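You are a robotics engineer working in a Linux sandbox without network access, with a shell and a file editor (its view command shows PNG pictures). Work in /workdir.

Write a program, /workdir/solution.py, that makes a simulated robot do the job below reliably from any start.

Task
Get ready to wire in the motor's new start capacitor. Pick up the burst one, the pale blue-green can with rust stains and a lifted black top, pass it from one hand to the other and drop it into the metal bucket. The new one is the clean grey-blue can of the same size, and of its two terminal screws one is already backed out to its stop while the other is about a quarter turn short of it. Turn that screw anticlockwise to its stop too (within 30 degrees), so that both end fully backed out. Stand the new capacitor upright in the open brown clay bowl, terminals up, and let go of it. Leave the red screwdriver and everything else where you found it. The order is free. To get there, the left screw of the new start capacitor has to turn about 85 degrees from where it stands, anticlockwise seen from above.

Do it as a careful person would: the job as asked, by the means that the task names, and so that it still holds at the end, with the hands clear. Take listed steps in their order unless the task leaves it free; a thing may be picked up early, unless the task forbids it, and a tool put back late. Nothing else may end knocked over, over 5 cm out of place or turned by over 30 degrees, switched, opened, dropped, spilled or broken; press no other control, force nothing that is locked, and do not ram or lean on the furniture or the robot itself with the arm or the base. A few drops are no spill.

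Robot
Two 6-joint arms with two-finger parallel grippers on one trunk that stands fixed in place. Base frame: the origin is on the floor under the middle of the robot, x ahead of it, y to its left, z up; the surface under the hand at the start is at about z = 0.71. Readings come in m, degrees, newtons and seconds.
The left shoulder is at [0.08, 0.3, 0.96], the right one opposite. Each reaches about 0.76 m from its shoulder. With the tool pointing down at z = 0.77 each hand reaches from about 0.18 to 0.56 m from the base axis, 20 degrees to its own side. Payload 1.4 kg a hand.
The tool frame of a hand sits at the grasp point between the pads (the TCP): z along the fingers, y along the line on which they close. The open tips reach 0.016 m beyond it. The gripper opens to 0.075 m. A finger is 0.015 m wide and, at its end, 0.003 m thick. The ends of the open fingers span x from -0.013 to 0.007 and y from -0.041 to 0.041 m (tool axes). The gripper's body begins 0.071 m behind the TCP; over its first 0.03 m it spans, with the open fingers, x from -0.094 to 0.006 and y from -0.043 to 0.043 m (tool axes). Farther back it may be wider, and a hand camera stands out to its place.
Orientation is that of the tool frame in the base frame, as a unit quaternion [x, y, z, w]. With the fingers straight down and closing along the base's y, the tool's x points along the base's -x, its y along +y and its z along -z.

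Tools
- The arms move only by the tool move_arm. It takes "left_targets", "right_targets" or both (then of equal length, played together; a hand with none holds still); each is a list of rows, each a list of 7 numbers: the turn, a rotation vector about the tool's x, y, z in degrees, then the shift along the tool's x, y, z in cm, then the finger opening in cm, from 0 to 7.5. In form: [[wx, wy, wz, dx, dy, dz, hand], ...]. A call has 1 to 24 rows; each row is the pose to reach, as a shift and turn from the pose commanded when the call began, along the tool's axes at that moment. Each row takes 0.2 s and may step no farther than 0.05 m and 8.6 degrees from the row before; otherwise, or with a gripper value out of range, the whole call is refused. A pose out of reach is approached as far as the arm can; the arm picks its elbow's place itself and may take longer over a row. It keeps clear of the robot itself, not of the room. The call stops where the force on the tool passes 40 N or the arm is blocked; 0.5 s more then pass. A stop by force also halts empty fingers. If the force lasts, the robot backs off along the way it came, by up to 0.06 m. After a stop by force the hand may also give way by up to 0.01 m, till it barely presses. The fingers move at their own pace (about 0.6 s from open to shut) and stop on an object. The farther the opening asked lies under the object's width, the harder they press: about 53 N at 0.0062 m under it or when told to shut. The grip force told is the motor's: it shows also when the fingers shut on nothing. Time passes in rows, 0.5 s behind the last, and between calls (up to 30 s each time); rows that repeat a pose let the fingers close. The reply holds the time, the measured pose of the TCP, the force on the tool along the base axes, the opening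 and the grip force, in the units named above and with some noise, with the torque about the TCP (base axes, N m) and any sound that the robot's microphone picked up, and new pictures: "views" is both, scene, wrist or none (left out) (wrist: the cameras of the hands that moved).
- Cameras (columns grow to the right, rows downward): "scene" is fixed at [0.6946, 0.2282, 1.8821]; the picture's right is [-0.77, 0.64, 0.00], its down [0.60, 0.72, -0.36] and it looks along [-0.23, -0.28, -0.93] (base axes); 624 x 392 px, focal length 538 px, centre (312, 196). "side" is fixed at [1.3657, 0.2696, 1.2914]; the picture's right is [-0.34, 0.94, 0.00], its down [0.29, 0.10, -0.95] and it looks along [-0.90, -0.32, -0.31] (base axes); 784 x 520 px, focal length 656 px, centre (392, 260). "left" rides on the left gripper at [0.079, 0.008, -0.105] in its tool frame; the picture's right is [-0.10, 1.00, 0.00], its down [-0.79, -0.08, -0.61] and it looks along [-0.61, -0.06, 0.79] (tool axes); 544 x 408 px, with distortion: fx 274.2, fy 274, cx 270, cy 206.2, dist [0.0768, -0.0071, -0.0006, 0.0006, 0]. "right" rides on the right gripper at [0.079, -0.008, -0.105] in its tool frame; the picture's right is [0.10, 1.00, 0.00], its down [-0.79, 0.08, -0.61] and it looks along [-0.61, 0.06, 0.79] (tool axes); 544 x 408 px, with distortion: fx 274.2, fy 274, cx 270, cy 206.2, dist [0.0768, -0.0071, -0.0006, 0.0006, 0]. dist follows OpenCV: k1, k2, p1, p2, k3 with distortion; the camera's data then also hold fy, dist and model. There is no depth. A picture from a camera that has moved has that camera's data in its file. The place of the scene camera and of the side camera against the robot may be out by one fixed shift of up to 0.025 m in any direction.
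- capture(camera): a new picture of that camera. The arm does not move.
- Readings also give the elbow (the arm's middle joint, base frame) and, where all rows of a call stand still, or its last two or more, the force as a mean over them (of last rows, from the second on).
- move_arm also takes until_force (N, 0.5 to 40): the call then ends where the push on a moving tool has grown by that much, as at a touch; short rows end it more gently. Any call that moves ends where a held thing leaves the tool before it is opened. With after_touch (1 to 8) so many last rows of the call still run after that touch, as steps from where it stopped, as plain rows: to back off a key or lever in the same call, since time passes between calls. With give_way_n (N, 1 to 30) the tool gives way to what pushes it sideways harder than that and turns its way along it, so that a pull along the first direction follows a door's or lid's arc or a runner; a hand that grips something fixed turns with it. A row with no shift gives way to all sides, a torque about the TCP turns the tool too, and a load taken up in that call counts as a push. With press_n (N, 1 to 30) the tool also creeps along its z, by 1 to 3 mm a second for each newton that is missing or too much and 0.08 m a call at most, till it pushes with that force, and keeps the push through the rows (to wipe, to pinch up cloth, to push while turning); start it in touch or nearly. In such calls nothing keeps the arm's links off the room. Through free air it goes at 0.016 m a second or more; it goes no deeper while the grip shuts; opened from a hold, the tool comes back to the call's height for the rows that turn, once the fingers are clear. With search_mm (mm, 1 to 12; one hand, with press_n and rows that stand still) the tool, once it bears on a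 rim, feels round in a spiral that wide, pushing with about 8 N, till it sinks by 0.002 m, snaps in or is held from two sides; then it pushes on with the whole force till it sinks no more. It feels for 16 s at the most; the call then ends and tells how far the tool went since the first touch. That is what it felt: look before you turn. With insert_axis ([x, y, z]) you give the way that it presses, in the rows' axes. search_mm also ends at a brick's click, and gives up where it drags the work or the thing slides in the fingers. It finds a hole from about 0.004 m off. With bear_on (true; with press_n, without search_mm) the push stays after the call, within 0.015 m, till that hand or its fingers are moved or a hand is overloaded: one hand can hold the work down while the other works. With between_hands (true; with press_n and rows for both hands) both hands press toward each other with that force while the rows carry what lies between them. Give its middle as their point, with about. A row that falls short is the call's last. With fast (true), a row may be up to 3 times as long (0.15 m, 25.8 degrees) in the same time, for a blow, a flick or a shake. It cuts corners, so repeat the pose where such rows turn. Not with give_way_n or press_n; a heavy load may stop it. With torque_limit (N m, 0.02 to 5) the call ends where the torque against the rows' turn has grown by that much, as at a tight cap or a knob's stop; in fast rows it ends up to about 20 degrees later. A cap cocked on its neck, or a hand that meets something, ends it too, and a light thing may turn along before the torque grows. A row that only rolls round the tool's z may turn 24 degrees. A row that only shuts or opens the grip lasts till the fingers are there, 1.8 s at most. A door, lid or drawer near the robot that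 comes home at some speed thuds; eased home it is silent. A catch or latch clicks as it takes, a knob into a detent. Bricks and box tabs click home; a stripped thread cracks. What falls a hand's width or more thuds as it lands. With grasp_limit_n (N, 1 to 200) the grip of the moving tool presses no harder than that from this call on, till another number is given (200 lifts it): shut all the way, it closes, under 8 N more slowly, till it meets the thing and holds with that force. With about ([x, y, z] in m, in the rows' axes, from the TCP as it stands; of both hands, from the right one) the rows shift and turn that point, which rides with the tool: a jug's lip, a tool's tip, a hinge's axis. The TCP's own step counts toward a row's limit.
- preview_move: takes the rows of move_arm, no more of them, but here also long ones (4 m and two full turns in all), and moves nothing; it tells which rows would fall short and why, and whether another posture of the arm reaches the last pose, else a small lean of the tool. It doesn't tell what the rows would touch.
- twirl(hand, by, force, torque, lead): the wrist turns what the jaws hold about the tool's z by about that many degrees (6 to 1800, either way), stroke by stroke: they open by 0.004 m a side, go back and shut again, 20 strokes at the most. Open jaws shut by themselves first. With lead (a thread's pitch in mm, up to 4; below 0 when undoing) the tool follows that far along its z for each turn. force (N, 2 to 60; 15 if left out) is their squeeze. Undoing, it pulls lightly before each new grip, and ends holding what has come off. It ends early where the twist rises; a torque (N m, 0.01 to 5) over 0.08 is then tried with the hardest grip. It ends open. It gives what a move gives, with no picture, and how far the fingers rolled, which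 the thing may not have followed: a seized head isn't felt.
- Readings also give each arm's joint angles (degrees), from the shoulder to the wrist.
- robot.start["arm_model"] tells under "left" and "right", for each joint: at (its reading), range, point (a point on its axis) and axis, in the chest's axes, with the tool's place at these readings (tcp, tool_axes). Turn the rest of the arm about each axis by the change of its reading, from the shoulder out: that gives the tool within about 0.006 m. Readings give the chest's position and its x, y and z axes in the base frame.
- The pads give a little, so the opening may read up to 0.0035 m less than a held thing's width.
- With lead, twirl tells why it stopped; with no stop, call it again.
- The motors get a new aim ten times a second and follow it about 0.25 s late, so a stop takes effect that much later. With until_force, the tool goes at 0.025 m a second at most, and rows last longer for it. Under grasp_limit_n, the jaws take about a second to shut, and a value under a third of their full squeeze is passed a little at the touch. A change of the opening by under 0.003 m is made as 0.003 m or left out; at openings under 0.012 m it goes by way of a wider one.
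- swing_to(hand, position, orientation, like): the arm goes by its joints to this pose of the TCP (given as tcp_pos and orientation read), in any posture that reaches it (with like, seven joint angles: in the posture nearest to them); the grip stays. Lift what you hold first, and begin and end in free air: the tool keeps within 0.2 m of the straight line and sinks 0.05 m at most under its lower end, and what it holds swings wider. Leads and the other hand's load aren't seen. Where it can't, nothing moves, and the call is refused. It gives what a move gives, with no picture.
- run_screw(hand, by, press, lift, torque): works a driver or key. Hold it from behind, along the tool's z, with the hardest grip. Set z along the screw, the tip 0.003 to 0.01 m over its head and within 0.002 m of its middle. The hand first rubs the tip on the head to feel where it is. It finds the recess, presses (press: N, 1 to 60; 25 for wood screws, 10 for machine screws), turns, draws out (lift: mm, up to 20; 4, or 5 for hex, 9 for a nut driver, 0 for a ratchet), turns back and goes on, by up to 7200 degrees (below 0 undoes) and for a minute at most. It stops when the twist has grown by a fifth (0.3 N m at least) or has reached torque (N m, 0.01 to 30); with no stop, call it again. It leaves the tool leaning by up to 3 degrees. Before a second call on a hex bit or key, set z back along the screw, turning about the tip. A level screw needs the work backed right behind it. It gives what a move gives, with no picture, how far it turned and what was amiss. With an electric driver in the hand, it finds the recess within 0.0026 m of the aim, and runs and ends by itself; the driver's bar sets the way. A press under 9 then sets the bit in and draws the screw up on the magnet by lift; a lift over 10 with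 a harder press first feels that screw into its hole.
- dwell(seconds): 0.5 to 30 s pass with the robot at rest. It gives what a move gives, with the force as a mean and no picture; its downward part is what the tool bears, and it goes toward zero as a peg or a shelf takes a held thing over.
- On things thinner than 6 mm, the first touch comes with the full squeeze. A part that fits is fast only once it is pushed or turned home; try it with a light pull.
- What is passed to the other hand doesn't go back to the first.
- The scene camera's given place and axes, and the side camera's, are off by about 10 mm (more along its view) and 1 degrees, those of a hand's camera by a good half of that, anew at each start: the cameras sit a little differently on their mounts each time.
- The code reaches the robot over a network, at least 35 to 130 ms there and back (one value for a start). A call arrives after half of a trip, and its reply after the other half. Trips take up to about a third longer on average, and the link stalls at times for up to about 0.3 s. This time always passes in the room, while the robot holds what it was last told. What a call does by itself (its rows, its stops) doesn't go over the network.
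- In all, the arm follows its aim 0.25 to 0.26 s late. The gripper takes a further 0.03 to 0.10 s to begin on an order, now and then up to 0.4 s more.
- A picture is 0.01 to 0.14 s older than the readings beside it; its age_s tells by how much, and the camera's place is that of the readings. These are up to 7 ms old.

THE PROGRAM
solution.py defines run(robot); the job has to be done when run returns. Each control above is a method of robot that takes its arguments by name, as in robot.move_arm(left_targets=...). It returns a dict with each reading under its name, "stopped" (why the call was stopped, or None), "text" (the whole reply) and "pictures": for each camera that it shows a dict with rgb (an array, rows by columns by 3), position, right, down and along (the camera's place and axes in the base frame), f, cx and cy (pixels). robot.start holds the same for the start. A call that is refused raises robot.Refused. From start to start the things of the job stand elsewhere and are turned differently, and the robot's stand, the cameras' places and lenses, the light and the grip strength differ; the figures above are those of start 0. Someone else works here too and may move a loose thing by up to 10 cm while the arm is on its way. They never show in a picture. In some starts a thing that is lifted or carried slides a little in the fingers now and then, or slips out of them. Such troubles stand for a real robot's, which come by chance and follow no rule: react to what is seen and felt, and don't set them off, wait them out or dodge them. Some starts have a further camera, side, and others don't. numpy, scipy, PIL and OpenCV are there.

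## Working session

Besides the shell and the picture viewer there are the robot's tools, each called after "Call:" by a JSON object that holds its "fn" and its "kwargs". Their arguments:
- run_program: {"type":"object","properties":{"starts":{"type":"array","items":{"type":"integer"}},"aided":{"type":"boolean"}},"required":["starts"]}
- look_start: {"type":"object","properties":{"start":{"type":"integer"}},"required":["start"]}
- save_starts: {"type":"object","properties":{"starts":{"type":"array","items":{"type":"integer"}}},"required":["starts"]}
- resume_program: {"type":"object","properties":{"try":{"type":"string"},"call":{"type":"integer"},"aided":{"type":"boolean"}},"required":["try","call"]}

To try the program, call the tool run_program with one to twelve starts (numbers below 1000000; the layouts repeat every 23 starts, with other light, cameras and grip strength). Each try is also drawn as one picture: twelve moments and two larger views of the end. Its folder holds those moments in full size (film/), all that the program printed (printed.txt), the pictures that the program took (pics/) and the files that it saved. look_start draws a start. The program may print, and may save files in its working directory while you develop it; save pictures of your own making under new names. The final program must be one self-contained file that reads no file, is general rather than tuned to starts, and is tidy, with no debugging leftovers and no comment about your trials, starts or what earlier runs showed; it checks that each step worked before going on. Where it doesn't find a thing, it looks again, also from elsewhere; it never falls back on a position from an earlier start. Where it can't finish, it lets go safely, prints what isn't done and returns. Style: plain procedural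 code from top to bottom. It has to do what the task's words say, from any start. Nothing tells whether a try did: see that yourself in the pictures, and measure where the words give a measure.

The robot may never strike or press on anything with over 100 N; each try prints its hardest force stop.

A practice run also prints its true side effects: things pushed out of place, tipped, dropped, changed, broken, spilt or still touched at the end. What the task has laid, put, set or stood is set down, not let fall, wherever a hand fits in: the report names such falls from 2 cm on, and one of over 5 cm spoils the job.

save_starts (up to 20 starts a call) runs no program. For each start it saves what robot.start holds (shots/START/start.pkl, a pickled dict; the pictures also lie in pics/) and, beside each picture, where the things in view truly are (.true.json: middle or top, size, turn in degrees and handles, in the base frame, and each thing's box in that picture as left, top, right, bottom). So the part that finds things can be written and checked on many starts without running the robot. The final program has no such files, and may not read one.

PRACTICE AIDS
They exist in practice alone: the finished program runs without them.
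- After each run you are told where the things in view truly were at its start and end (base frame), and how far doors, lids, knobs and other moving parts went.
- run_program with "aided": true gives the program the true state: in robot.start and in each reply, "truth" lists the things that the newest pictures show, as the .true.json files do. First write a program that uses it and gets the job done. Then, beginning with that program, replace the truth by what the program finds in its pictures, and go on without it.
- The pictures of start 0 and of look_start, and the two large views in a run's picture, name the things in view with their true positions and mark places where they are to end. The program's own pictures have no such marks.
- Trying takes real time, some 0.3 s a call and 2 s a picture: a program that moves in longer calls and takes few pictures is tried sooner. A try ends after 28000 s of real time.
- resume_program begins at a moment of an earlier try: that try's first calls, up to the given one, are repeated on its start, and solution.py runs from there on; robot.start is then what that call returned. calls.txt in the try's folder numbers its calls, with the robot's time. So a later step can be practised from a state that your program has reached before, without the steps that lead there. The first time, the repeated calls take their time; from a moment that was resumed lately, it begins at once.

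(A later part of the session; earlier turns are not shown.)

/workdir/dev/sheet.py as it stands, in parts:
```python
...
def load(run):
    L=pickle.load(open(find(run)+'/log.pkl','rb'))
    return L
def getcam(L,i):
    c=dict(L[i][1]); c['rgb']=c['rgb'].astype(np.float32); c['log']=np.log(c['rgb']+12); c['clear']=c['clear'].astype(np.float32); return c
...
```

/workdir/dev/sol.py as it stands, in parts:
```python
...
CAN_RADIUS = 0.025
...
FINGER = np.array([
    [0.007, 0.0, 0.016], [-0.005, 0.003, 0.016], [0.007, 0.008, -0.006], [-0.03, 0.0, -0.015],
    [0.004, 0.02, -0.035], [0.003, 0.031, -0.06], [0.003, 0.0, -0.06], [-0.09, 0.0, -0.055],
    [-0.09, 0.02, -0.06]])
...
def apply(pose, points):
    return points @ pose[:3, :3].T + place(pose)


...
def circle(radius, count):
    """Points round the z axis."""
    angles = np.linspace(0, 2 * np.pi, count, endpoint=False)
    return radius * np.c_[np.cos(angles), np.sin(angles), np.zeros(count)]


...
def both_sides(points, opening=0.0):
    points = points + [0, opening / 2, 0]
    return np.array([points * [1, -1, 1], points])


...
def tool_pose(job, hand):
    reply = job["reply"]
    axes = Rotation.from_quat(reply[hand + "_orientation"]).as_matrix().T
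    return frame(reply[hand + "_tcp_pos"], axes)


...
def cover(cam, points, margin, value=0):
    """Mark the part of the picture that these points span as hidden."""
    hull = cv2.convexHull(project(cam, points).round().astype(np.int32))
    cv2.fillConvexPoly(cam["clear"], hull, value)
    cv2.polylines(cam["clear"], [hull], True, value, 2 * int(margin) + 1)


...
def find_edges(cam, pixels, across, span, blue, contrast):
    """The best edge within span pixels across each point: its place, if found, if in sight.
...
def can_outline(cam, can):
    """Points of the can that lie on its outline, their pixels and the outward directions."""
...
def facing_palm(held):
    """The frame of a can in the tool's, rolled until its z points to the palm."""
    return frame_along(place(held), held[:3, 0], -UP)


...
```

View /workdir/dev/m1.png

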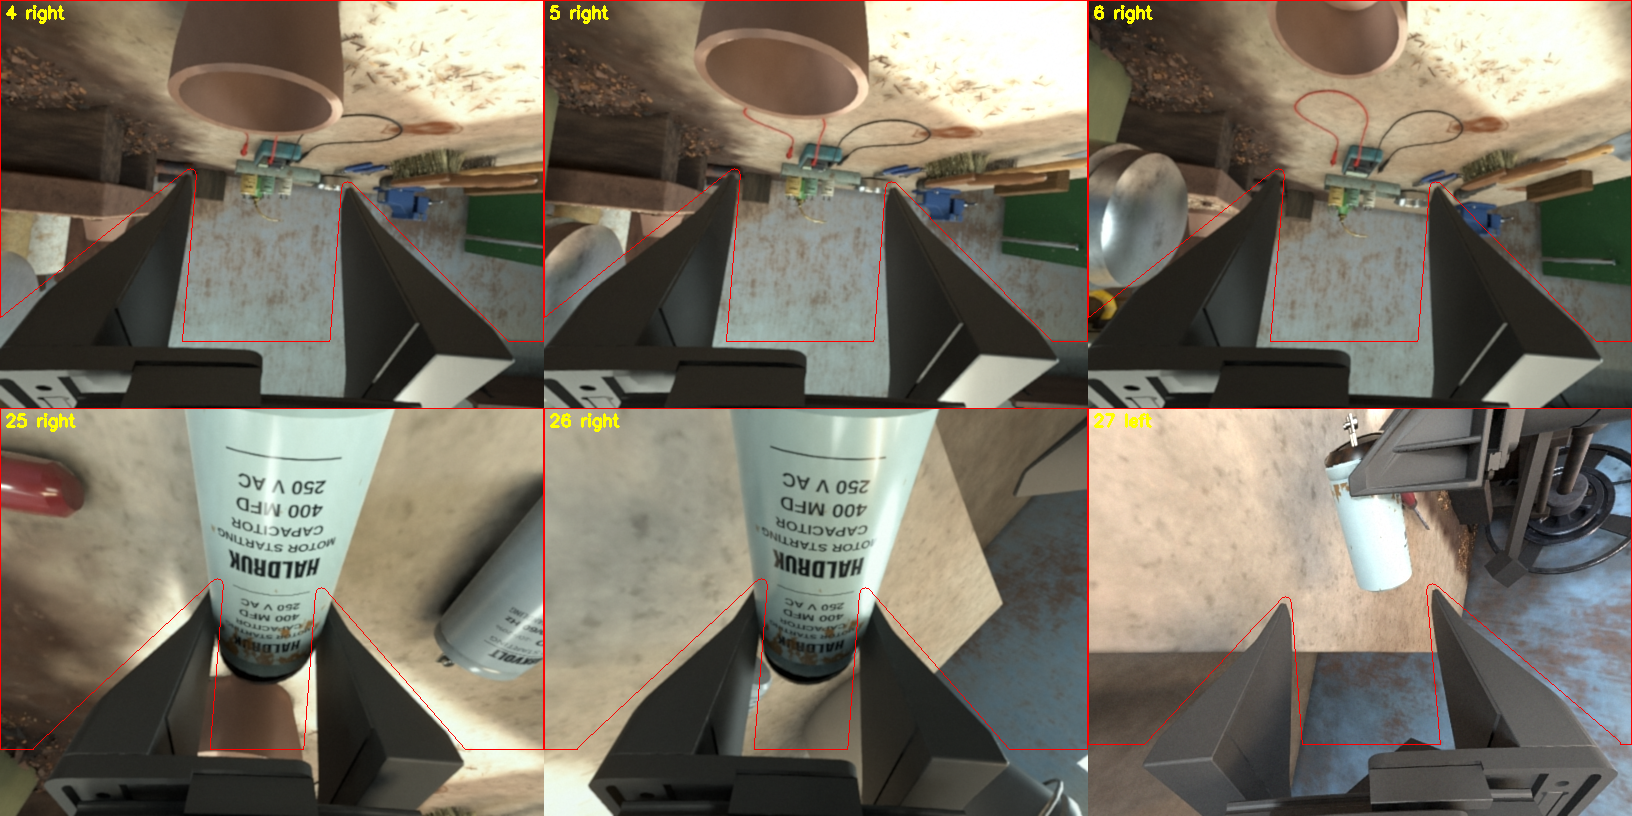

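```bash
cd /workdir/dev; cat > t1.py <<'EOF'
from sheet import *
import sol
from sol import *
sol.trace=lambda *a: print(*a)
L=load('017_start63'); cam=getcam(L,27); job=L[27][2]
side=facing_palm(job['held']['right']); can=tool_pose(job,'right')@side
for finger in both_sides(FINGER, 2 * CAN_RADIUS): cover(cam, apply(can @ inv(side), finger), 0)
im=cam['rgb'][:,:,::-1].astype(np.uint8).copy()
im=cv2.resize(im,None,fx=3,fy=3,interpolation=cv2.INTER_CUBIC)
cv2.drawContours(im,[c*3 for c in cv2.findContours(cam['clear'].astype(np.uint8),cv2.RETR_LIST,cv2.CHAIN_APPROX_NONE)[0]],-1,(0,0,255),1)
p,px,ac=can_outline(cam,can)
for q in px: cv2.circle(im,tuple((q*3+1).astype(int)),2,(0,160,0),-1)
for span in (6,20):
    e,f,s=find_edges(cam,px,ac,span,1,0.12 if span<8 else 0); print(span,f.sum(),s.sum())
    for q in e[f]: cv2.circle(im,tuple((q*3+1).astype(int)),2,(255,0,255) if span==6 else (255,0,0),-1)
print(cam['rgb'][120,280],cam['rgb'][120,230],cam['rgb'][190,290],cam['rgb'][140,340])
cv2.imwrite('m1.png',im[:700,400:1400])
EOF
python3 t1.py; cat ../runs/017_start63/printed.txt | grep -n "^[a-zA-Z]" | head -60
```

```text
6 2 97
20 6 97
[241. 255. 255.] [201. 186. 170.] [197. 169. 144.] [209. 184. 159.]
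28:get_ready: the bowl was moved
114:bin_burst_can: the left hand doesn't see the can in the right one
117:bin_burst_can: the left arm fell short
120:bin_burst_can: the left arm fell short
123:bin_burst_can: the left arm fell short
126:bin_burst_can: the left arm fell short
129:bin_burst_can: the left arm fell short
132:bin_burst_can: the left arm fell short
135:bin_burst_can: the left arm fell short
138:bin_burst_can: the left arm fell short
141:bin_burst_can: the left arm fell short
142:NOT done: the burst capacitor is in the bucket
145:recover: the left arm fell short
148:recover: the left arm fell short
151:put_down: the left arm fell short
154:put_down: the left arm fell short
198:turn_screw: the right arm fell short
201:turn_screw: the left arm fell short
204:turn_screw: the left arm fell short
207:turn_screw: the left arm fell short
210:turn_screw: the left arm fell short
213:turn_screw: the left arm fell short
216:turn_screw: the left arm fell short
219:turn_screw: the left arm fell short
222:turn_screw: the left arm fell short
225:turn_screw: the left arm fell short
226:NOT done: the new capacitor's left screw is backed out
229:recover: the left arm fell short
232:recover: the left arm fell short
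235:put_down: the left arm fell short
238:put_down: the left arm fell short
252:stand_new_can: the right arm fell short
255:stand_new_can: the left arm fell short
258:stand_new_can: the left arm fell short
261:stand_new_can: the left arm fell short
264:stand_new_can: the left arm fell short
267:stand_new_can: the left arm fell short
270:stand_new_can: the left arm fell short
273:stand_new_can: the left arm fell short
276:stand_new_can: the left arm fell short
279:stand_new_can: the left arm fell short
280:NOT done: the new capacitor stands in the bowl
283:recover: the left arm fell short
286:recover: the left arm fell short
289:put_down: the left arm fell short
292:put_down: the left arm fell short
```

View /workdir/dev/m1.png

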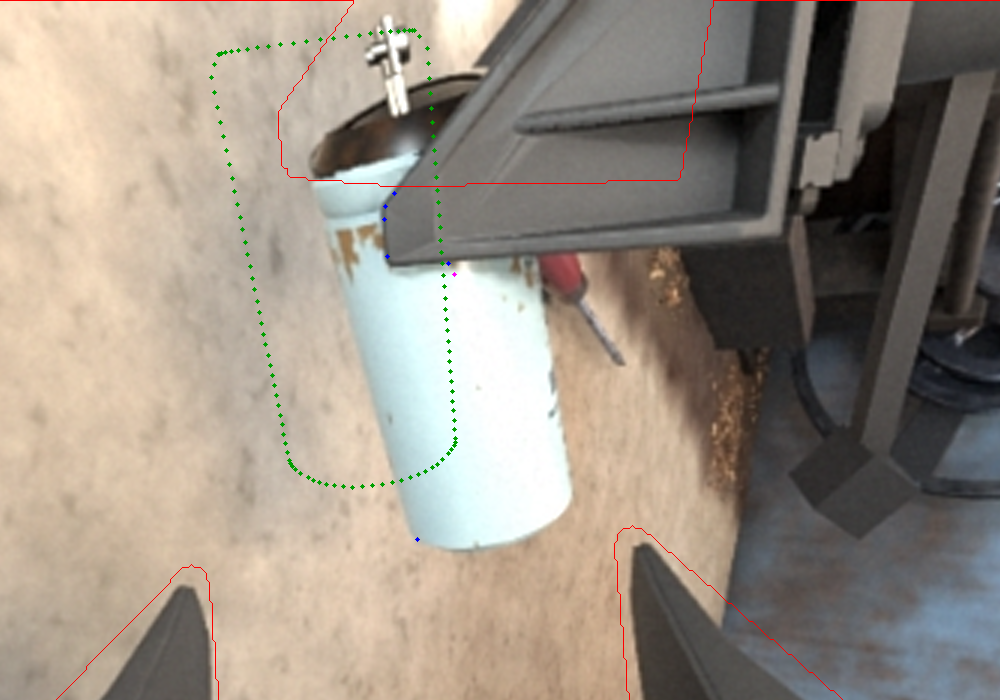

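```bash
cd /workdir; sed -n 150,260p runs/017_start63/printed.txt | cut -c1-200 | grep -v "recover<attempt\|row 1: the arm would meet the robot" | head -70
```

```text
  83 t121.9 l travel<park p [ 0.293 -0.095  0.874] err [0. 0. 0.] [0. 0. 0.] F [0.7, 0.8, -5.6] o 0.075 q [ 74.  27. 136. -45. 116. -79.]
put_down: the left arm fell short
put_down: the left arm fell short
  85 t125.1 r travel<lay_down p [ 0.412 -0.185  0.769] err [-2. -2. -6.] [ 0.   0.7 -0. ] F [4.7, 1.4, -3.2] o 0.0496 q [ 18.  37. 105.  29.  90.   4.]
  86 t127.1 r lower<lay_down p [ 0.419 -0.182  0.758] err [ 2. -1.  2.] [-0.1 -0.3 -0. ] F [-0.5, -1.2, -1.2] o 0.0496 q [ 18.  39. 106.  25.  90.   5.]
  87 t128.6 r lower<lay_down p [ 0.415 -0.182  0.748] err [ 3. -1.  2.] [-0.1 -0.6 -0.1] F [-0.6, -0.5, -0.1] o 0.0496 q [ 18.  40. 106.  24.  90.   5.]
  88 t130.0 r lower<lay_down p [ 0.415 -0.182  0.741] err [ 3. -1.  1.] [-0.2 -0.9 -0.2] F [-0.8, -1.2, 0.6] o 0.0496 q [ 18.  41. 106.  23.  90.   5.]
  89 t131.3 r lower<lay_down p [ 0.415 -0.182  0.74 ] err [ 3. -1.  6.] [ 0.2 -0.9 -0. ] F [-4.1, -1.7, 3.6] o 0.0496 q [ 18.  41. 106.  23.  91.   5.]
  90 t132.7 r lower<lay_down p [ 0.415 -0.183  0.74 ] err [ 3. -1. 12.] [ 0.2 -0.7  0.1] F [-5.2, -1.6, 7.6] o 0.0496 q [ 18.  42. 106.  23.  91.   5.]
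  91 t133.7 r rise<lower p [ 0.415 -0.182  0.741] err [ 3. -1.  1.] [ 0.2 -0.7  0.1] F [-0.5, -0.3, -0.1] o 0.0496 q [ 18.  41. 106.  24.  91.   5.]
  92 t135.6 r set_grip<let_go p [ 0.414 -0.182  0.741] err [ 3. -1.  1.] [ 0.3 -0.7 -0. ] F [1.1, -0.5, -0.2] o 0.0624 q [ 18.  41. 106.  24.  91.   5.]
  93 t137.4 r lay_down<turn_screw p [ 0.4   -0.186  0.802] err [-2. -2. -7.] [ 0.3  0.9 -0. ] F [2.3, -0.2, -2.0] o 0.0624 q [ 18.  32. 105.  35.  91.   5.]
  94 t139.3 r set_grip<lay_down p [ 0.4   -0.186  0.803] err [-1. -2. -6.] [ 0.3  0.9 -0.1] F [-0.7, -1.1, -1.4] o 0.075 q [ 18.  32. 105.  36.  91.   5.]
  95 t142.4 r travel<look_at_can p [ 0.537 -0.118  0.855] err [ 2. -3.  4.] [ 0.4 -0.6  0.4] F [-6.9, -4.0, -1.6] o 0.075 q [21. 55. 52. 58. 90.  0.]
  view 28 right (call 96)
    outline new [ 0.564 -0.104  0.735] [ 0.5739 -0.0887  0.7406] 1.0
    label 0.9098 66 0.0743
    identify new 0.3374 0.0063 True
    found new [ 0.5744 -0.0879  0.7384] [ 0.9989 -0.0131  0.046 ] [-0.0466 -0.0532  0.9975]
  97 t144.9 r set_grip<pick_up p [ 0.537 -0.118  0.855] err [ 2. -3.  4.] [ 0.4 -0.6  0.4] F [-6.8, -4.0, -1.3] o 0.075 q [21. 55. 52. 58. 90.  0.]
  98 t146.7 r travel<pick_up p [ 0.533 -0.094  0.813] err [-2. -2. -6.] [ 0.1  1.  -0.1] F [8.4, 3.0, -1.3] o 0.075 q [24. 49. 74. 34. 97. 24.]
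  view 29 right (call 99)
    outline new [ 0.5744 -0.0879  0.735 ] [ 0.5709 -0.0905  0.7415] 1.0
    label 0.881 62 0.0664
    identify new 0.3657 0.0105 True
  100 t148.5 r reach<pick_up p [ 0.55  -0.091  0.787] err [1. 2. 4.] [-0.3 -0.2  0.2] F [4.8, 2.2, -0.5] o 0.075 q [24. 53. 74. 26. 98. 23.]
  101 t149.6 r reach<pick_up p [ 0.552 -0.092  0.786] err [3. 2. 7.] [-0.6 -0.7  0.6] F [1.0, -0.5, 1.2] o 0.075 q [24. 53. 75. 26. 98. 23.]
  102 t150.8 r reach<pick_up p [ 0.549 -0.092  0.782] err [2. 3. 7.] [-0.8 -0.6  0.5] F [0.2, 0.2, 2.2] o 0.075 q [24. 53. 75. 26. 98. 23.]
  view 30 right (call 103)
    outline new [ 0.5718 -0.0903  0.7403] [ 0.5697 -0.0935  0.7396] 1.0
    label 0.8812 48 0.0656
    identify new 0.3749 0.0061 True
  104 t152.8 r reach<pick_up p [ 0.569 -0.094  0.747] err [-0. -1.  6.] [ 0.2 -0.2  0.1] F [-6.6, -2.6, 2.2] o 0.075 q [23. 61. 68. 24. 98. 22.]
  105 t153.9 r reach<pick_up p [ 0.568 -0.094  0.741] err [-1. -1.  5.] [ 0.2  0.2 -0. ] F [-3.9, -1.3, 1.5] o 0.075 q [23. 62. 68. 24. 98. 22.]
  106 t155.9 r set_grip<close_on p [ 0.568 -0.095  0.741] err [-1. -2.  5.] [0.5 0.  0. ] F [-5.1, -2.7, 1.9] o 0.0493 q [23. 62. 68. 24. 98. 22.]
  107 t157.3 r rise<pick_up p [ 0.56  -0.098  0.769] err [-10.  -6. -22.] [ 1.4  2.7 -0.4] F [0.5, -0.4, -4.6] o 0.0493 q [23. 59. 66. 32. 98. 22.]
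  view 31 right (call 108)
    label few marks 0.6337 4
    held right 0.7436 [-0.0004  0.0001  0.0026] [-0.9062  0.0091  0.4227] [-0.0008  0.      0.0027] [-0.9078  0.      0.4193]
  109 t160.4 r travel<lay_down p [ 0.378 -0.104  0.762] err [ -6.  -4. -10.] [-0.1  2.2  0. ] F [2.9, 1.6, -3.9] o 0.0493 q [ 35.  32. 119.  10. 103.  18.]
  110 t162.2 r lower<lay_down p [ 0.386 -0.098  0.753] err [-4. -2. -2.] [-0.3  1.3  0.3] F [0.8, -1.0, -0.6] o 0.0493 q [ 36.  33. 120.   4. 104.  17.]
  111 t163.6 r lower<lay_down p [ 0.381 -0.101  0.743] err [-6. -3. -4.] [-0.1  1.5  0.1] F [-1.5, -2.8, -0.4] o 0.0493 q [ 36.  35. 120.   4. 104.  17.]
  112 t164.9 r lower<lay_down p [ 0.385 -0.099  0.74 ] err [-4. -3. -1.] [-0.1  0.9 -0. ] F [-2.1, -0.8, 1.6] o 0.0493 q [ 36.  35. 120.   2. 104.  17.]
  113 t166.3 r lower<lay_down p [ 0.388 -0.098  0.74 ] err [ 0. -0.  4.] [-0.2 -0.4 -0.1] F [-3.2, -3.3, 3.1] o 0.0493 q [ 36.  36. 120.   1. 104.  17.]
  TEXT right hand out of reach, approached as far as the arm can: row 2 (row 2: the arm would meet the other arm; short by 0.005 m and 0.0 degrees)
  114 t167.3 r lower<lay_down p [ 0.388 -0.098  0.739] err [0. 0. 0.] [0. 0. 0.] F [-2.8, -2.2, 4.0] o 0.0493 q [ 36.  36. 120.   1. 104.  17.]
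turn_screw: the right arm fell short
turn_screw: the left arm fell short
turn_screw: the left arm fell short
turn_screw: the left arm fell short
turn_screw: the left arm fell short
turn_screw: the left arm fell short
turn_screw: the left arm fell short
turn_screw: the left arm fell short
turn_screw: the left arm fell short
turn_screw: the left arm fell short
NOT done: the new capacitor's left screw is backed out
recover: the left arm fell short
recover: the left arm fell short
  TEXT left hand out of reach, approached as far as the arm can: row 1 (row 1: the arm would meet the other arm; short by 0.028 m and 3.0 degrees)
  126 t176.7 l travel<park p [ 0.292 -0.096  0.876] err [0. 0. 0.] [0. 0. 0.] F [0.6, -0.8, -1.9] o 0.075 q [ 74.  27. 136. -45. 116. -79.]
put_down: the left arm fell short
put_down: the left arm fell short
  view 32 scene (call 128)
    sight bowl 0.6209 [ 0.7687 -0.2471  0.786 ]
  view 33 right (call 129)
    label unlike 0.5356
    held right 0.8947 [-0.0004  0.0002  0.0024] [-0.9083  0.0125  0.4181] [-0.0004  0.0001  0.0026] [-0.9062  0.0091  0.4227]
  130 t179.2 r travel<lay_down p [ 0.375 -0.105  0.756] err [ -9.  -5. -16.] [ 0.6  2.1 -0.7] F [0.7, 1.8, -3.6] o 0.0493 q [ 36.  32. 120.   8. 103.  17.]
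  131 t180.8 r lower<lay_down p [ 0.386 -0.098  0.754] err [-7. -3. -7.] [ 0.5  1.7 -0.7] F [-1.7, -1.5, -0.9] o 0.0493 q [ 35.  33. 119.   5. 103.  18.]
```

```bash
cd /workdir; grep -n "^[a-zA-Z]" runs/017_start68/printed.txt; awk '/sight bucket/{c++} c>=3' runs/017_start68/printed.txt | cut -c1-200 | sed -n 1,75p
```

```text
68:bin_burst_can: a pose is out of the right arm's reach
90:bin_burst_can: a pose is out of the right arm's reach
123:bin_burst_can: a pose is out of the right arm's reach
145:bin_burst_can: a pose is out of the right arm's reach
168:bin_burst_can: a pose is out of the right arm's reach
194:bin_burst_can: the right hand was held back on its way
226:bin_burst_can: a pose is out of the right arm's reach
258:bin_burst_can: a pose is out of the right arm's reach
290:bin_burst_can: a pose is out of the right arm's reach
322:bin_burst_can: a pose is out of the right arm's reach
323:NOT done: the burst capacitor is in the bucket
432:Done: the new capacitor's left screw is backed out
499:Done: the new capacitor stands in the bowl
    sight bucket 0.7125 [0.5647 0.3454 0.968 ]
  30 t58.0 r travel<look_at_can p [ 0.506 -0.194  0.855] err [-4.  1.  4.] [-0.  -0.  -0.1] F [-5.6, -0.9, -1.1] o 0.075 q [13. 41. 76. 47. 90.  0.]
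  view 12 right (call 31)
    outline burst [ 0.54  -0.188  0.735] [ 0.547  -0.1897  0.7322] 0.9667
    label unlike 0.5374
    identify burst 0.3127 0.0608 False
    end 144 0.1735
    inked 1447 2502
    found burst [ 0.547  -0.1897  0.7322] [ 0.9987  0.0359 -0.0366] [-0.0471  0.9254 -0.3761]
  32 t60.7 r set_grip<pick_up p [ 0.506 -0.195  0.855] err [-4.  0.  4.] [ 0.  -0.1 -0.1] F [-4.2, -1.7, 0.2] o 0.075 q [13. 41. 76. 47. 90.  0.]
  33 t63.2 r travel<pick_up p [ 0.56  -0.188  0.83 ] err [1. 2. 4.] [-0.2 -0.6 -0.7] F [-3.4, -0.5, 1.1] o 0.075 q [12. 65. 38. 66. 92. 10.]
  view 13 right (call 34)
    outline burst [ 0.547  -0.1897  0.735 ] [ 0.5475 -0.1931  0.7337] 0.939
    label unlike 0.5101
    identify burst 0.2393 0.0667 False
    end 0 0
    inked 1741 2181
  35 t65.4 r reach<pick_up p [ 0.568 -0.192  0.78 ] err [-1.  1.  0.] [ 0.1  0.1 -0.2] F [5.8, 1.3, -0.2] o 0.075 q [12. 79. 23. 71. 91. 10.]
  view 14 right (call 36)
    outline burst [ 0.5475 -0.1931  0.7337] [ 0.5467 -0.1934  0.7324] 0.9647
    label unlike 0.5296
    identify burst 0.2772 0.0395 False
    end 0 0
    inked 1751 2011
  36 t65.4 r reach<pick_up p [ 0.568 -0.192  0.78 ] err [-1.  1.  0.] [ 0.1  0.1 -0.2] F [5.8, 1.3, -0.2] o 0.075 q [12. 79. 23. 71. 91. 10.]
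bin_burst_can: a pose is out of the right arm's reach
  37 t68.1 r set_grip<recover p [ 0.566 -0.192  0.778] err [-3.  0. -2.] [ 0.2  0.6 -0.1] F [5.4, 1.2, -0.6] o 0.075 q [12. 79. 23. 71. 91. 10.]
  38 t72.6 r travel<park p [ 0.301 -0.419  0.898] err [ 1.  1. -2.] [ 0.1  0.7 -0.2] F [3.7, -1.2, 0.0] o 0.075 q [-26.  12. 110.  58.  90.  -1.]
  view 15 scene (call 39)
    sight bucket 0.71 [0.5649 0.3456 0.968 ]
  40 t76.3 r travel<look_at_can p [ 0.514 -0.197  0.853] err [-3. -0.  2.] [-0.2 -0.2  0. ] F [-9.8, -2.4, -1.5] o 0.075 q [13. 43. 74. 48. 90.  0.]
  view 16 right (call 41)
    outline burst [ 0.547  -0.1897  0.735 ] [ 0.5468 -0.1898  0.7322] 0.9667
    label unlike 0.5384
    identify burst 0.2954 0.0465 False
    end 144 0.1687
    inked 1451 2614
    found burst [ 0.5468 -0.1898  0.7322] [ 0.9987  0.0362 -0.0349] [-0.0465  0.9281 -0.3694]
  42 t78.8 r set_grip<pick_up p [ 0.514 -0.196  0.854] err [-3.  0.  3.] [-0.2 -0.3 -0.1] F [-5.0, -1.7, -0.7] o 0.075 q [13. 43. 74. 48. 90.  0.]
  43 t81.1 r travel<pick_up p [ 0.558 -0.186  0.829] err [-1.  3.  3.] [-0.5 -0.4 -0.4] F [-7.5, -1.1, -0.7] o 0.075 q [12. 64. 40. 66. 91. 10.]
  view 17 right (call 44)
    outline burst [ 0.5468 -0.1898  0.735 ] [ 0.5481 -0.1932  0.7339] 0.9286
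    label unlike 0.5142
    identify burst 0.3157 0.0448 False
    end 0 0
    inked 1754 2177
  44 t81.1 r reach<pick_up p [ 0.558 -0.186  0.829] err [-1.  3.  3.] [-0.5 -0.4 -0.4] F [-7.5, -1.1, -0.7] o 0.075 q [12. 64. 40. 66. 91. 10.]
bin_burst_can: a pose is out of the right arm's reach
  45 t83.5 r recover<attempt p [ 0.546 -0.189  0.875] err [-2.  1. -9.] [-0.2  1.2 -0.3] F [0.2, 0.0, -1.4] o 0.075 q [12. 64. 30. 77. 91. 10.]
  46 t85.3 r set_grip<recover p [ 0.546 -0.189  0.876] err [-2.  1. -9.] [-0.2  1.2 -0.3] F [-0.5, 1.2, -2.0] o 0.075 q [12. 64. 30. 77. 91. 10.]
  47 t89.6 r travel<park p [ 0.3   -0.418  0.9  ] err [0. 2. 0.] [0.2 0.4 0.2] F [3.6, -1.4, 1.3] o 0.075 q [-26.  12. 110.  58.  90.  -1.]
  view 18 scene (call 48)
    sight bucket 0.7107 [0.5647 0.3455 0.968 ]
  49 t93.3 r travel<look_at_can p [ 0.513 -0.197  0.855] err [-3. -0.  4.] [-0.1  0.3  0. ] F [-5.0, -1.1, 0.0] o 0.075 q [13. 43. 73. 49. 90.  0.]
  view 19 right (call 50)
    outline burst [ 0.5468 -0.1898  0.735 ] [ 0.5471 -0.19    0.7323] 0.975
    label unlike 0.531
    identify burst 0.2942 0.047 False
    end 144 0.161
    inked 1436 2612
    found burst [ 0.5471 -0.19    0.7323] [ 0.9988  0.0358 -0.0336] [-0.0457  0.928  -0.3697]
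  51 t95.9 r set_grip<pick_up p [ 0.514 -0.197  0.855] err [-3. -0.  4.] [-0.1  0.2 -0.1] F [-5.9, -1.2, -0.5] o 0.075 q [13. 43. 73. 49. 90.  0.]
  52 t98.4 r travel<pick_up p [ 0.559 -0.187  0.83 ] err [-0.  3.  4.] [-0.3 -0.4 -0.5] F [-12.5, -2.4, -1.4] o 0.075 q [12. 65. 39. 66. 92. 10.]
  view 20 right (call 53)
    outline burst [ 0.5471 -0.19    0.735 ] [ 0.5477 -0.1931  0.7338] 0.939
    label unlike 0.5153
    identify burst 0.3081 0.0486 False
    end 0 0
    inked 1710 2098
  54 t101.0 r reach<pick_up p [ 0.57  -0.191  0.784] err [0. 1. 5.] [-0.  -0.5 -0.2] F [4.5, 2.1, -0.4] o 0.075 q [12. 78. 23. 71. 91. 10.]
  55 t102.2 r reach<pick_up p [ 0.568 -0.192  0.775] err [-1.  1.  1.] [ 0.2 -0.  -0.2] F [4.1, 1.5, -0.2] o 0.075 q [12. 80. 20. 72. 91. 10.]
  56 t103.4 r reach<pick_up p [ 0.568 -0.192  0.774] err [-3.  1. -4.] [ 0.1  0.6 -0.2] F [0.7, 1.1, -0.9] o 0.075 q [12. 80. 20. 72. 91. 10.]
  57 t104.6 r reach<pick_up p [ 0.568 -0.193  0.774] err [-4.  1. -9.] [ 0.1  1.  -0.2] F [2.1, 0.8, -3.1] o 0.075 q [12. 80. 20. 72. 91. 10.]
  view 21 right (call 58)
    outline burst [ 0.5477 -0.1931  0.7338] [ 0.5502 -0.1928  0.7345] 0.931
```

```bash
cd /workdir; grep -n "^[a-zA-Z]" runs/017_start62/printed.txt; n=$(grep -n "didn't come to rest" runs/017_start62/printed.txt | head -1 | cut -d: -f1); sed -n "$((n-42)),$((n+22))p" runs/017_start62/printed.txt | cut -c1-200
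```

```text
111:Done: the burst capacitor is in the bucket
146:turn_screw: the can didn't come to rest at the height that it should
154:turn_screw: the can didn't come to rest at the height that it should
162:turn_screw: the can didn't come to rest at the height that it should
170:turn_screw: the can didn't come to rest at the height that it should
178:turn_screw: the can didn't come to rest at the height that it should
186:turn_screw: the can didn't come to rest at the height that it should
194:turn_screw: the can didn't come to rest at the height that it should
202:turn_screw: the can didn't come to rest at the height that it should
210:turn_screw: the can didn't come to rest at the height that it should
218:turn_screw: the can didn't come to rest at the height that it should
219:NOT done: the new capacitor's left screw is backed out
227:put_down: the can didn't come to rest at the height that it should
235:put_down: the can didn't come to rest at the height that it should
255:stand_new_can: the bowl can't be reached with this hold
287:stand_new_can: stopped in row 4 (right hand): the held thing left the tool; the commanded pose is now the measured one
317:stand_new_can: stopped in row 4 (right hand): the held thing left the tool; the commanded pose is now the measured one
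380:stand_new_can: the bowl can't be reached with this hold
435:stand_new_can: the bowl can't be reached with this hold
508:Done: the new capacitor stands in the bowl
  view 23 scene (call 65)
    patch [ 0.516 -0.048  0.735] 1.0 0.2876 0.0028
    patch [0.78  0.352 0.735] 0.44 0.3246 -0.0086
    patch [0.824 0.512 0.735] 0.4396 0.2808 -0.008
    patch [ 0.74  -0.452  0.735] 0.4643 0.2647 -0.0152
    patch [0.792 0.396 0.735] 0.25 0.3125 -0.0086
    patch [0.8   0.472 0.735] 0.3412 0.2829 -0.0079
Done: the burst capacitor is in the bucket
  66 t111.7 r travel<look_at_can p [ 0.488 -0.068  0.854] err [-1. -1.  3.] [-0.1  0.   0.1] F [-3.7, -2.4, 0.8] o 0.0749 q [28. 48. 64. 53. 90. -0.]
  view 24 right (call 67)
    outline new [ 0.516 -0.052  0.735] [ 0.5168 -0.0474  0.7341] 0.9917
    label 0.9356 66 0.0578
    identify new 0.3287 0.0181 True
    found new [ 0.517  -0.0467  0.7326] [ 0.9998 -0.0153 -0.0132] [ 0.0128 -0.0238  0.9996]
  68 t114.2 r set_grip<pick_up p [ 0.488 -0.068  0.854] err [-1. -1.  3.] [-0.1  0.   0.1] F [-4.0, -2.6, 0.1] o 0.0749 q [28. 48. 64. 53. 90. -0.]
  69 t116.3 r travel<pick_up p [ 0.502 -0.048  0.83 ] err [1. 1. 4.] [-0.5 -0.4 -0.3] F [-6.8, -3.4, 0.0] o 0.0749 q [28. 62. 44. 64. 94. 29.]
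  view 25 right (call 70)
    outline new [ 0.517  -0.0467  0.735 ] [ 0.5175 -0.048   0.7346] 1.0
    label 0.9704 77 0.055
    identify new 0.3661 0.0304 True
  71 t118.6 r reach<pick_up p [ 0.509 -0.047  0.784] err [-1.  2.  3.] [-0.  -0.4 -0.2] F [-12.1, -7.2, 2.0] o 0.0749 q [28. 68. 42. 60. 93. 29.]
  72 t119.8 r reach<pick_up p [ 0.511 -0.05   0.781] err [0. 1. 5.] [ 0.  -0.5  0. ] F [-6.5, -2.2, 0.1] o 0.0749 q [28. 69. 42. 60. 93. 29.]
  73 t121.0 r reach<pick_up p [ 0.51  -0.05   0.779] err [ 1. -0.  4.] [ 0.1 -0.4  0.1] F [-7.7, -3.2, 0.8] o 0.0749 q [28. 69. 42. 60. 93. 29.]
  view 26 right (call 74)
    outline new [ 0.5176 -0.0479  0.7332] [ 0.5187 -0.0498  0.7347] 1.0
    label 0.9604 69 0.0637
    identify new 0.4032 0.0268 True
  75 t123.2 r reach<pick_up p [ 0.52  -0.048  0.74 ] err [1. 2. 4.] [-0.1 -0.4  0.1] F [7.5, 5.2, -0.1] o 0.0749 q [28. 75. 38. 58. 93. 29.]
  76 t124.4 r reach<pick_up p [ 0.517 -0.051  0.732] err [-1.  1.  0.] [ 0.1 -0.2  0.4] F [1.3, 1.4, -0.1] o 0.0749 q [27. 75. 40. 56. 93. 29.]
  77 t125.6 r reach<pick_up p [ 0.519 -0.05   0.737] err [0. 1. 2.] [ 0.2 -0.2  0.2] F [-5.0, -1.8, 0.5] o 0.0749 q [27. 76. 38. 57. 93. 28.]
  78 t127.6 r set_grip<close_on p [ 0.52  -0.05   0.737] err [1. 1. 1.] [-0.  -0.3  0. ] F [6.7, 3.8, -0.8] o 0.0493 q [27. 75. 39. 57. 93. 28.]
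  79 t129.0 r rise<pick_up p [ 0.512 -0.054  0.771] err [ -7.  -4. -20.] [ 1.1  1.8 -0.1] F [0.4, 0.4, -3.7] o 0.0493 q [27. 74. 34. 66. 93. 28.]
  view 27 right (call 80)
    label 0.6899 36 0.0788
    held right 0.9189 [-0.0001  0.0002  0.0026] [-0.9845  0.0026  0.1755] [0.0012 0.     0.0029] [-0.9843  0.      0.1767]
  81 t133.7 r travel<lay_down p [ 0.379 -0.192  0.765] err [-5. -2. -8.] [0.5 1.9 0.3] F [2.7, 2.5, -2.9] o 0.0493 q [ 18.  33. 114.  25.  91.   4.]
  82 t136.2 r lower<lay_down p [ 0.389 -0.189  0.755] err [-1. -1.  2.] [0.4 0.2 0.2] F [-0.6, 0.1, 0.9] o 0.0475 q [ 18.  33. 116.  18.  90.   3.]
  83 t137.8 r lower<lay_down p [ 0.389 -0.189  0.755] err [ 3.  1. 11.] [ 0.2 -1.   0.1] F [-2.2, 0.0, 7.3] o 0.0475 q [ 18.  34. 116.  19.  90.   3.]
  84 t139.1 r lower<lay_down p [ 0.389 -0.189  0.754] err [ 4.  1. 20.] [ 0.2 -1.   0.1] F [-6.2, -1.8, 13.4] o 0.0475 q [ 18.  34. 116.  19.  90.   3.]
  85 t140.5 r lower<lay_down p [ 0.39  -0.189  0.754] err [ 4.  1. 28.] [ 0.1 -0.8  0.2] F [-7.5, -1.8, 20.0] o 0.0475 q [ 18.  34. 115.  19.  90.   3.]
  86 t141.9 r lower<lay_down p [ 0.39  -0.189  0.753] err [ 4.  1. 36.] [ 0.2 -0.5  0.1] F [-8.3, -2.3, 26.1] o 0.0475 q [ 18.  34. 115.  20.  90.   3.]
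  87 t143.1 r rise<lower p [ 0.389 -0.188  0.755] err [4. 1. 2.] [ 0.1 -0.7  0.2] F [3.2, 1.5, 1.5] o 0.0475 q [ 18.  34. 115.  20.  90.   3.]
turn_screw: the can didn't come to rest at the height that it should
  88 t144.1 r travel<lay_down p [ 0.38  -0.192  0.765] err [-4. -2. -7.] [0.2 1.2 0.2] F [6.0, 3.0, -5.0] o 0.0475 q [ 18.  32. 115.  24.  90.   4.]
  89 t146.1 r lower<lay_down p [ 0.386 -0.19   0.755] err [-3. -2.  2.] [0.2 0.7 0.2] F [-0.3, -0.2, 2.5] o 0.0475 q [ 18.  34. 116.  20.  90.   4.]
  90 t147.5 r lower<lay_down p [ 0.386 -0.19   0.754] err [-1. -1. 11.] [0.2 0.3 0.3] F [-0.6, 0.4, 9.5] o 0.0475 q [ 18.  34. 116.  20.  90.   4.]
  91 t148.9 r lower<lay_down p [ 0.386 -0.19   0.754] err [-1. -1. 20.] [0.2 0.3 0.3] F [-2.2, -0.3, 14.7] o 0.0475 q [ 18.  34. 116.  20.  90.   4.]
  92 t150.3 r lower<lay_down p [ 0.386 -0.19   0.754] err [-1. -1. 28.] [0.2 0.3 0.3] F [-7.2, -2.3, 20.2] o 0.0475 q [ 18.  34. 116.  20.  90.   4.]
  93 t151.7 r lower<lay_down p [ 0.387 -0.19   0.753] err [-0. -1. 36.] [0.2 0.3 0.3] F [-9.2, -2.1, 27.6] o 0.0475 q [ 18.  34. 116.  20.  90.   4.]
  94 t152.9 r rise<lower p [ 0.387 -0.19   0.755] err [-0. -1.  2.] [0.2 0.3 0.3] F [3.1, 0.9, 1.7] o 0.0475 q [ 18.  34. 116.  20.  90.   4.]
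turn_screw: the can didn't come to rest at the height that it should
  95 t153.9 r travel<lay_down p [ 0.375 -0.194  0.762] err [-10.  -4. -11.] [ 0.2  2.2 -0.1] F [0.5, 0.8, -3.9] o 0.0475 q [ 18.  33. 115.  24.  90.   4.]
  96 t155.7 r lower<lay_down p [ 0.39  -0.188  0.756] err [-4. -2. -1.] [ 0.4  1.  -0. ] F [-0.1, -0.1, -0.3] o 0.0475 q [ 18.  34. 115.  20.  90.   4.]
  97 t157.3 r lower<lay_down p [ 0.391 -0.189  0.755] err [ 2. -0.  9.] [ 0.3 -0.4  0. ] F [-0.2, -0.2, 6.6] o 0.0475 q [ 18.  34. 116.  19.  90.   4.]
  98 t158.7 r lower<lay_down p [ 0.391 -0.189  0.754] err [ 2. -0. 17.] [ 0.3 -0.5  0. ] F [-1.4, -0.9, 11.5] o 0.0475 q [ 18.  34. 116.  19.  90.   4.]
  99 t160.0 r lower<lay_down p [ 0.391 -0.189  0.754] err [ 2. -0. 26.] [ 0.3 -0.5  0. ] F [-4.4, -0.6, 17.3] o 0.0475 q [ 18.  34. 116.  19.  90.   4.]
  100 t161.4 r lower<lay_down p [ 0.391 -0.189  0.754] err [ 3. -0. 34.] [ 0.3 -0.4  0. ] F [-8.7, -3.0, 24.9] o 0.0475 q [ 18.  34. 115.  19.  90.   4.]
  101 t162.6 r rise<lower p [ 0.391 -0.189  0.756] err [ 3. -1. -1.] [ 0.3 -0.5  0. ] F [3.4, 0.9, 0.0] o 0.0475 q [ 18.  34. 115.  19.  90.   3.]
turn_screw: the can didn't come to rest at the height that it should
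  102 t163.6 r travel<lay_down p [ 0.378 -0.194  0.764] err [-7. -3. -9.] [0.2 1.8 0.1] F [1.2, 0.2, -6.0] o 0.0475 q [ 18.  32. 115.  24.  90.   4.]
  103 t165.4 r lower<lay_down p [ 0.391 -0.188  0.755] err [-1. -1.  1.] [ 0.   0.1 -0. ] F [0.4, -0.2, 0.7] o 0.0475 q [ 18.  34. 116.  19.  90.   4.]
  104 t167.0 r lower<lay_down p [ 0.391 -0.188  0.755] err [ 5.  1. 10.] [-0.  -1.4 -0.1] F [-0.8, -1.0, 6.3] o 0.0475 q [ 18.  34. 116.  19.  90.   4.]
  105 t168.4 r lower<lay_down p [ 0.39  -0.188  0.754] err [ 5.  1. 19.] [-0.  -1.4 -0.1] F [-4.3, -1.5, 12.7] o 0.0475 q [ 18.  34. 116.  19.  90.   4.]
  106 t169.8 r lower<lay_down p [ 0.391 -0.188  0.754] err [ 5.  1. 27.] [-0.  -1.4 -0.1] F [-6.4, -2.1, 19.4] o 0.0475 q [ 18.  34. 115.  19.  90.   4.]
  107 t171.2 r lower<lay_down p [ 0.391 -0.188  0.754] err [ 6.  2. 35.] [ 0.1 -0.8 -0.1] F [-6.6, -1.9, 24.8] o 0.0475 q [ 18.  35. 115.  20.  90.   4.]
```

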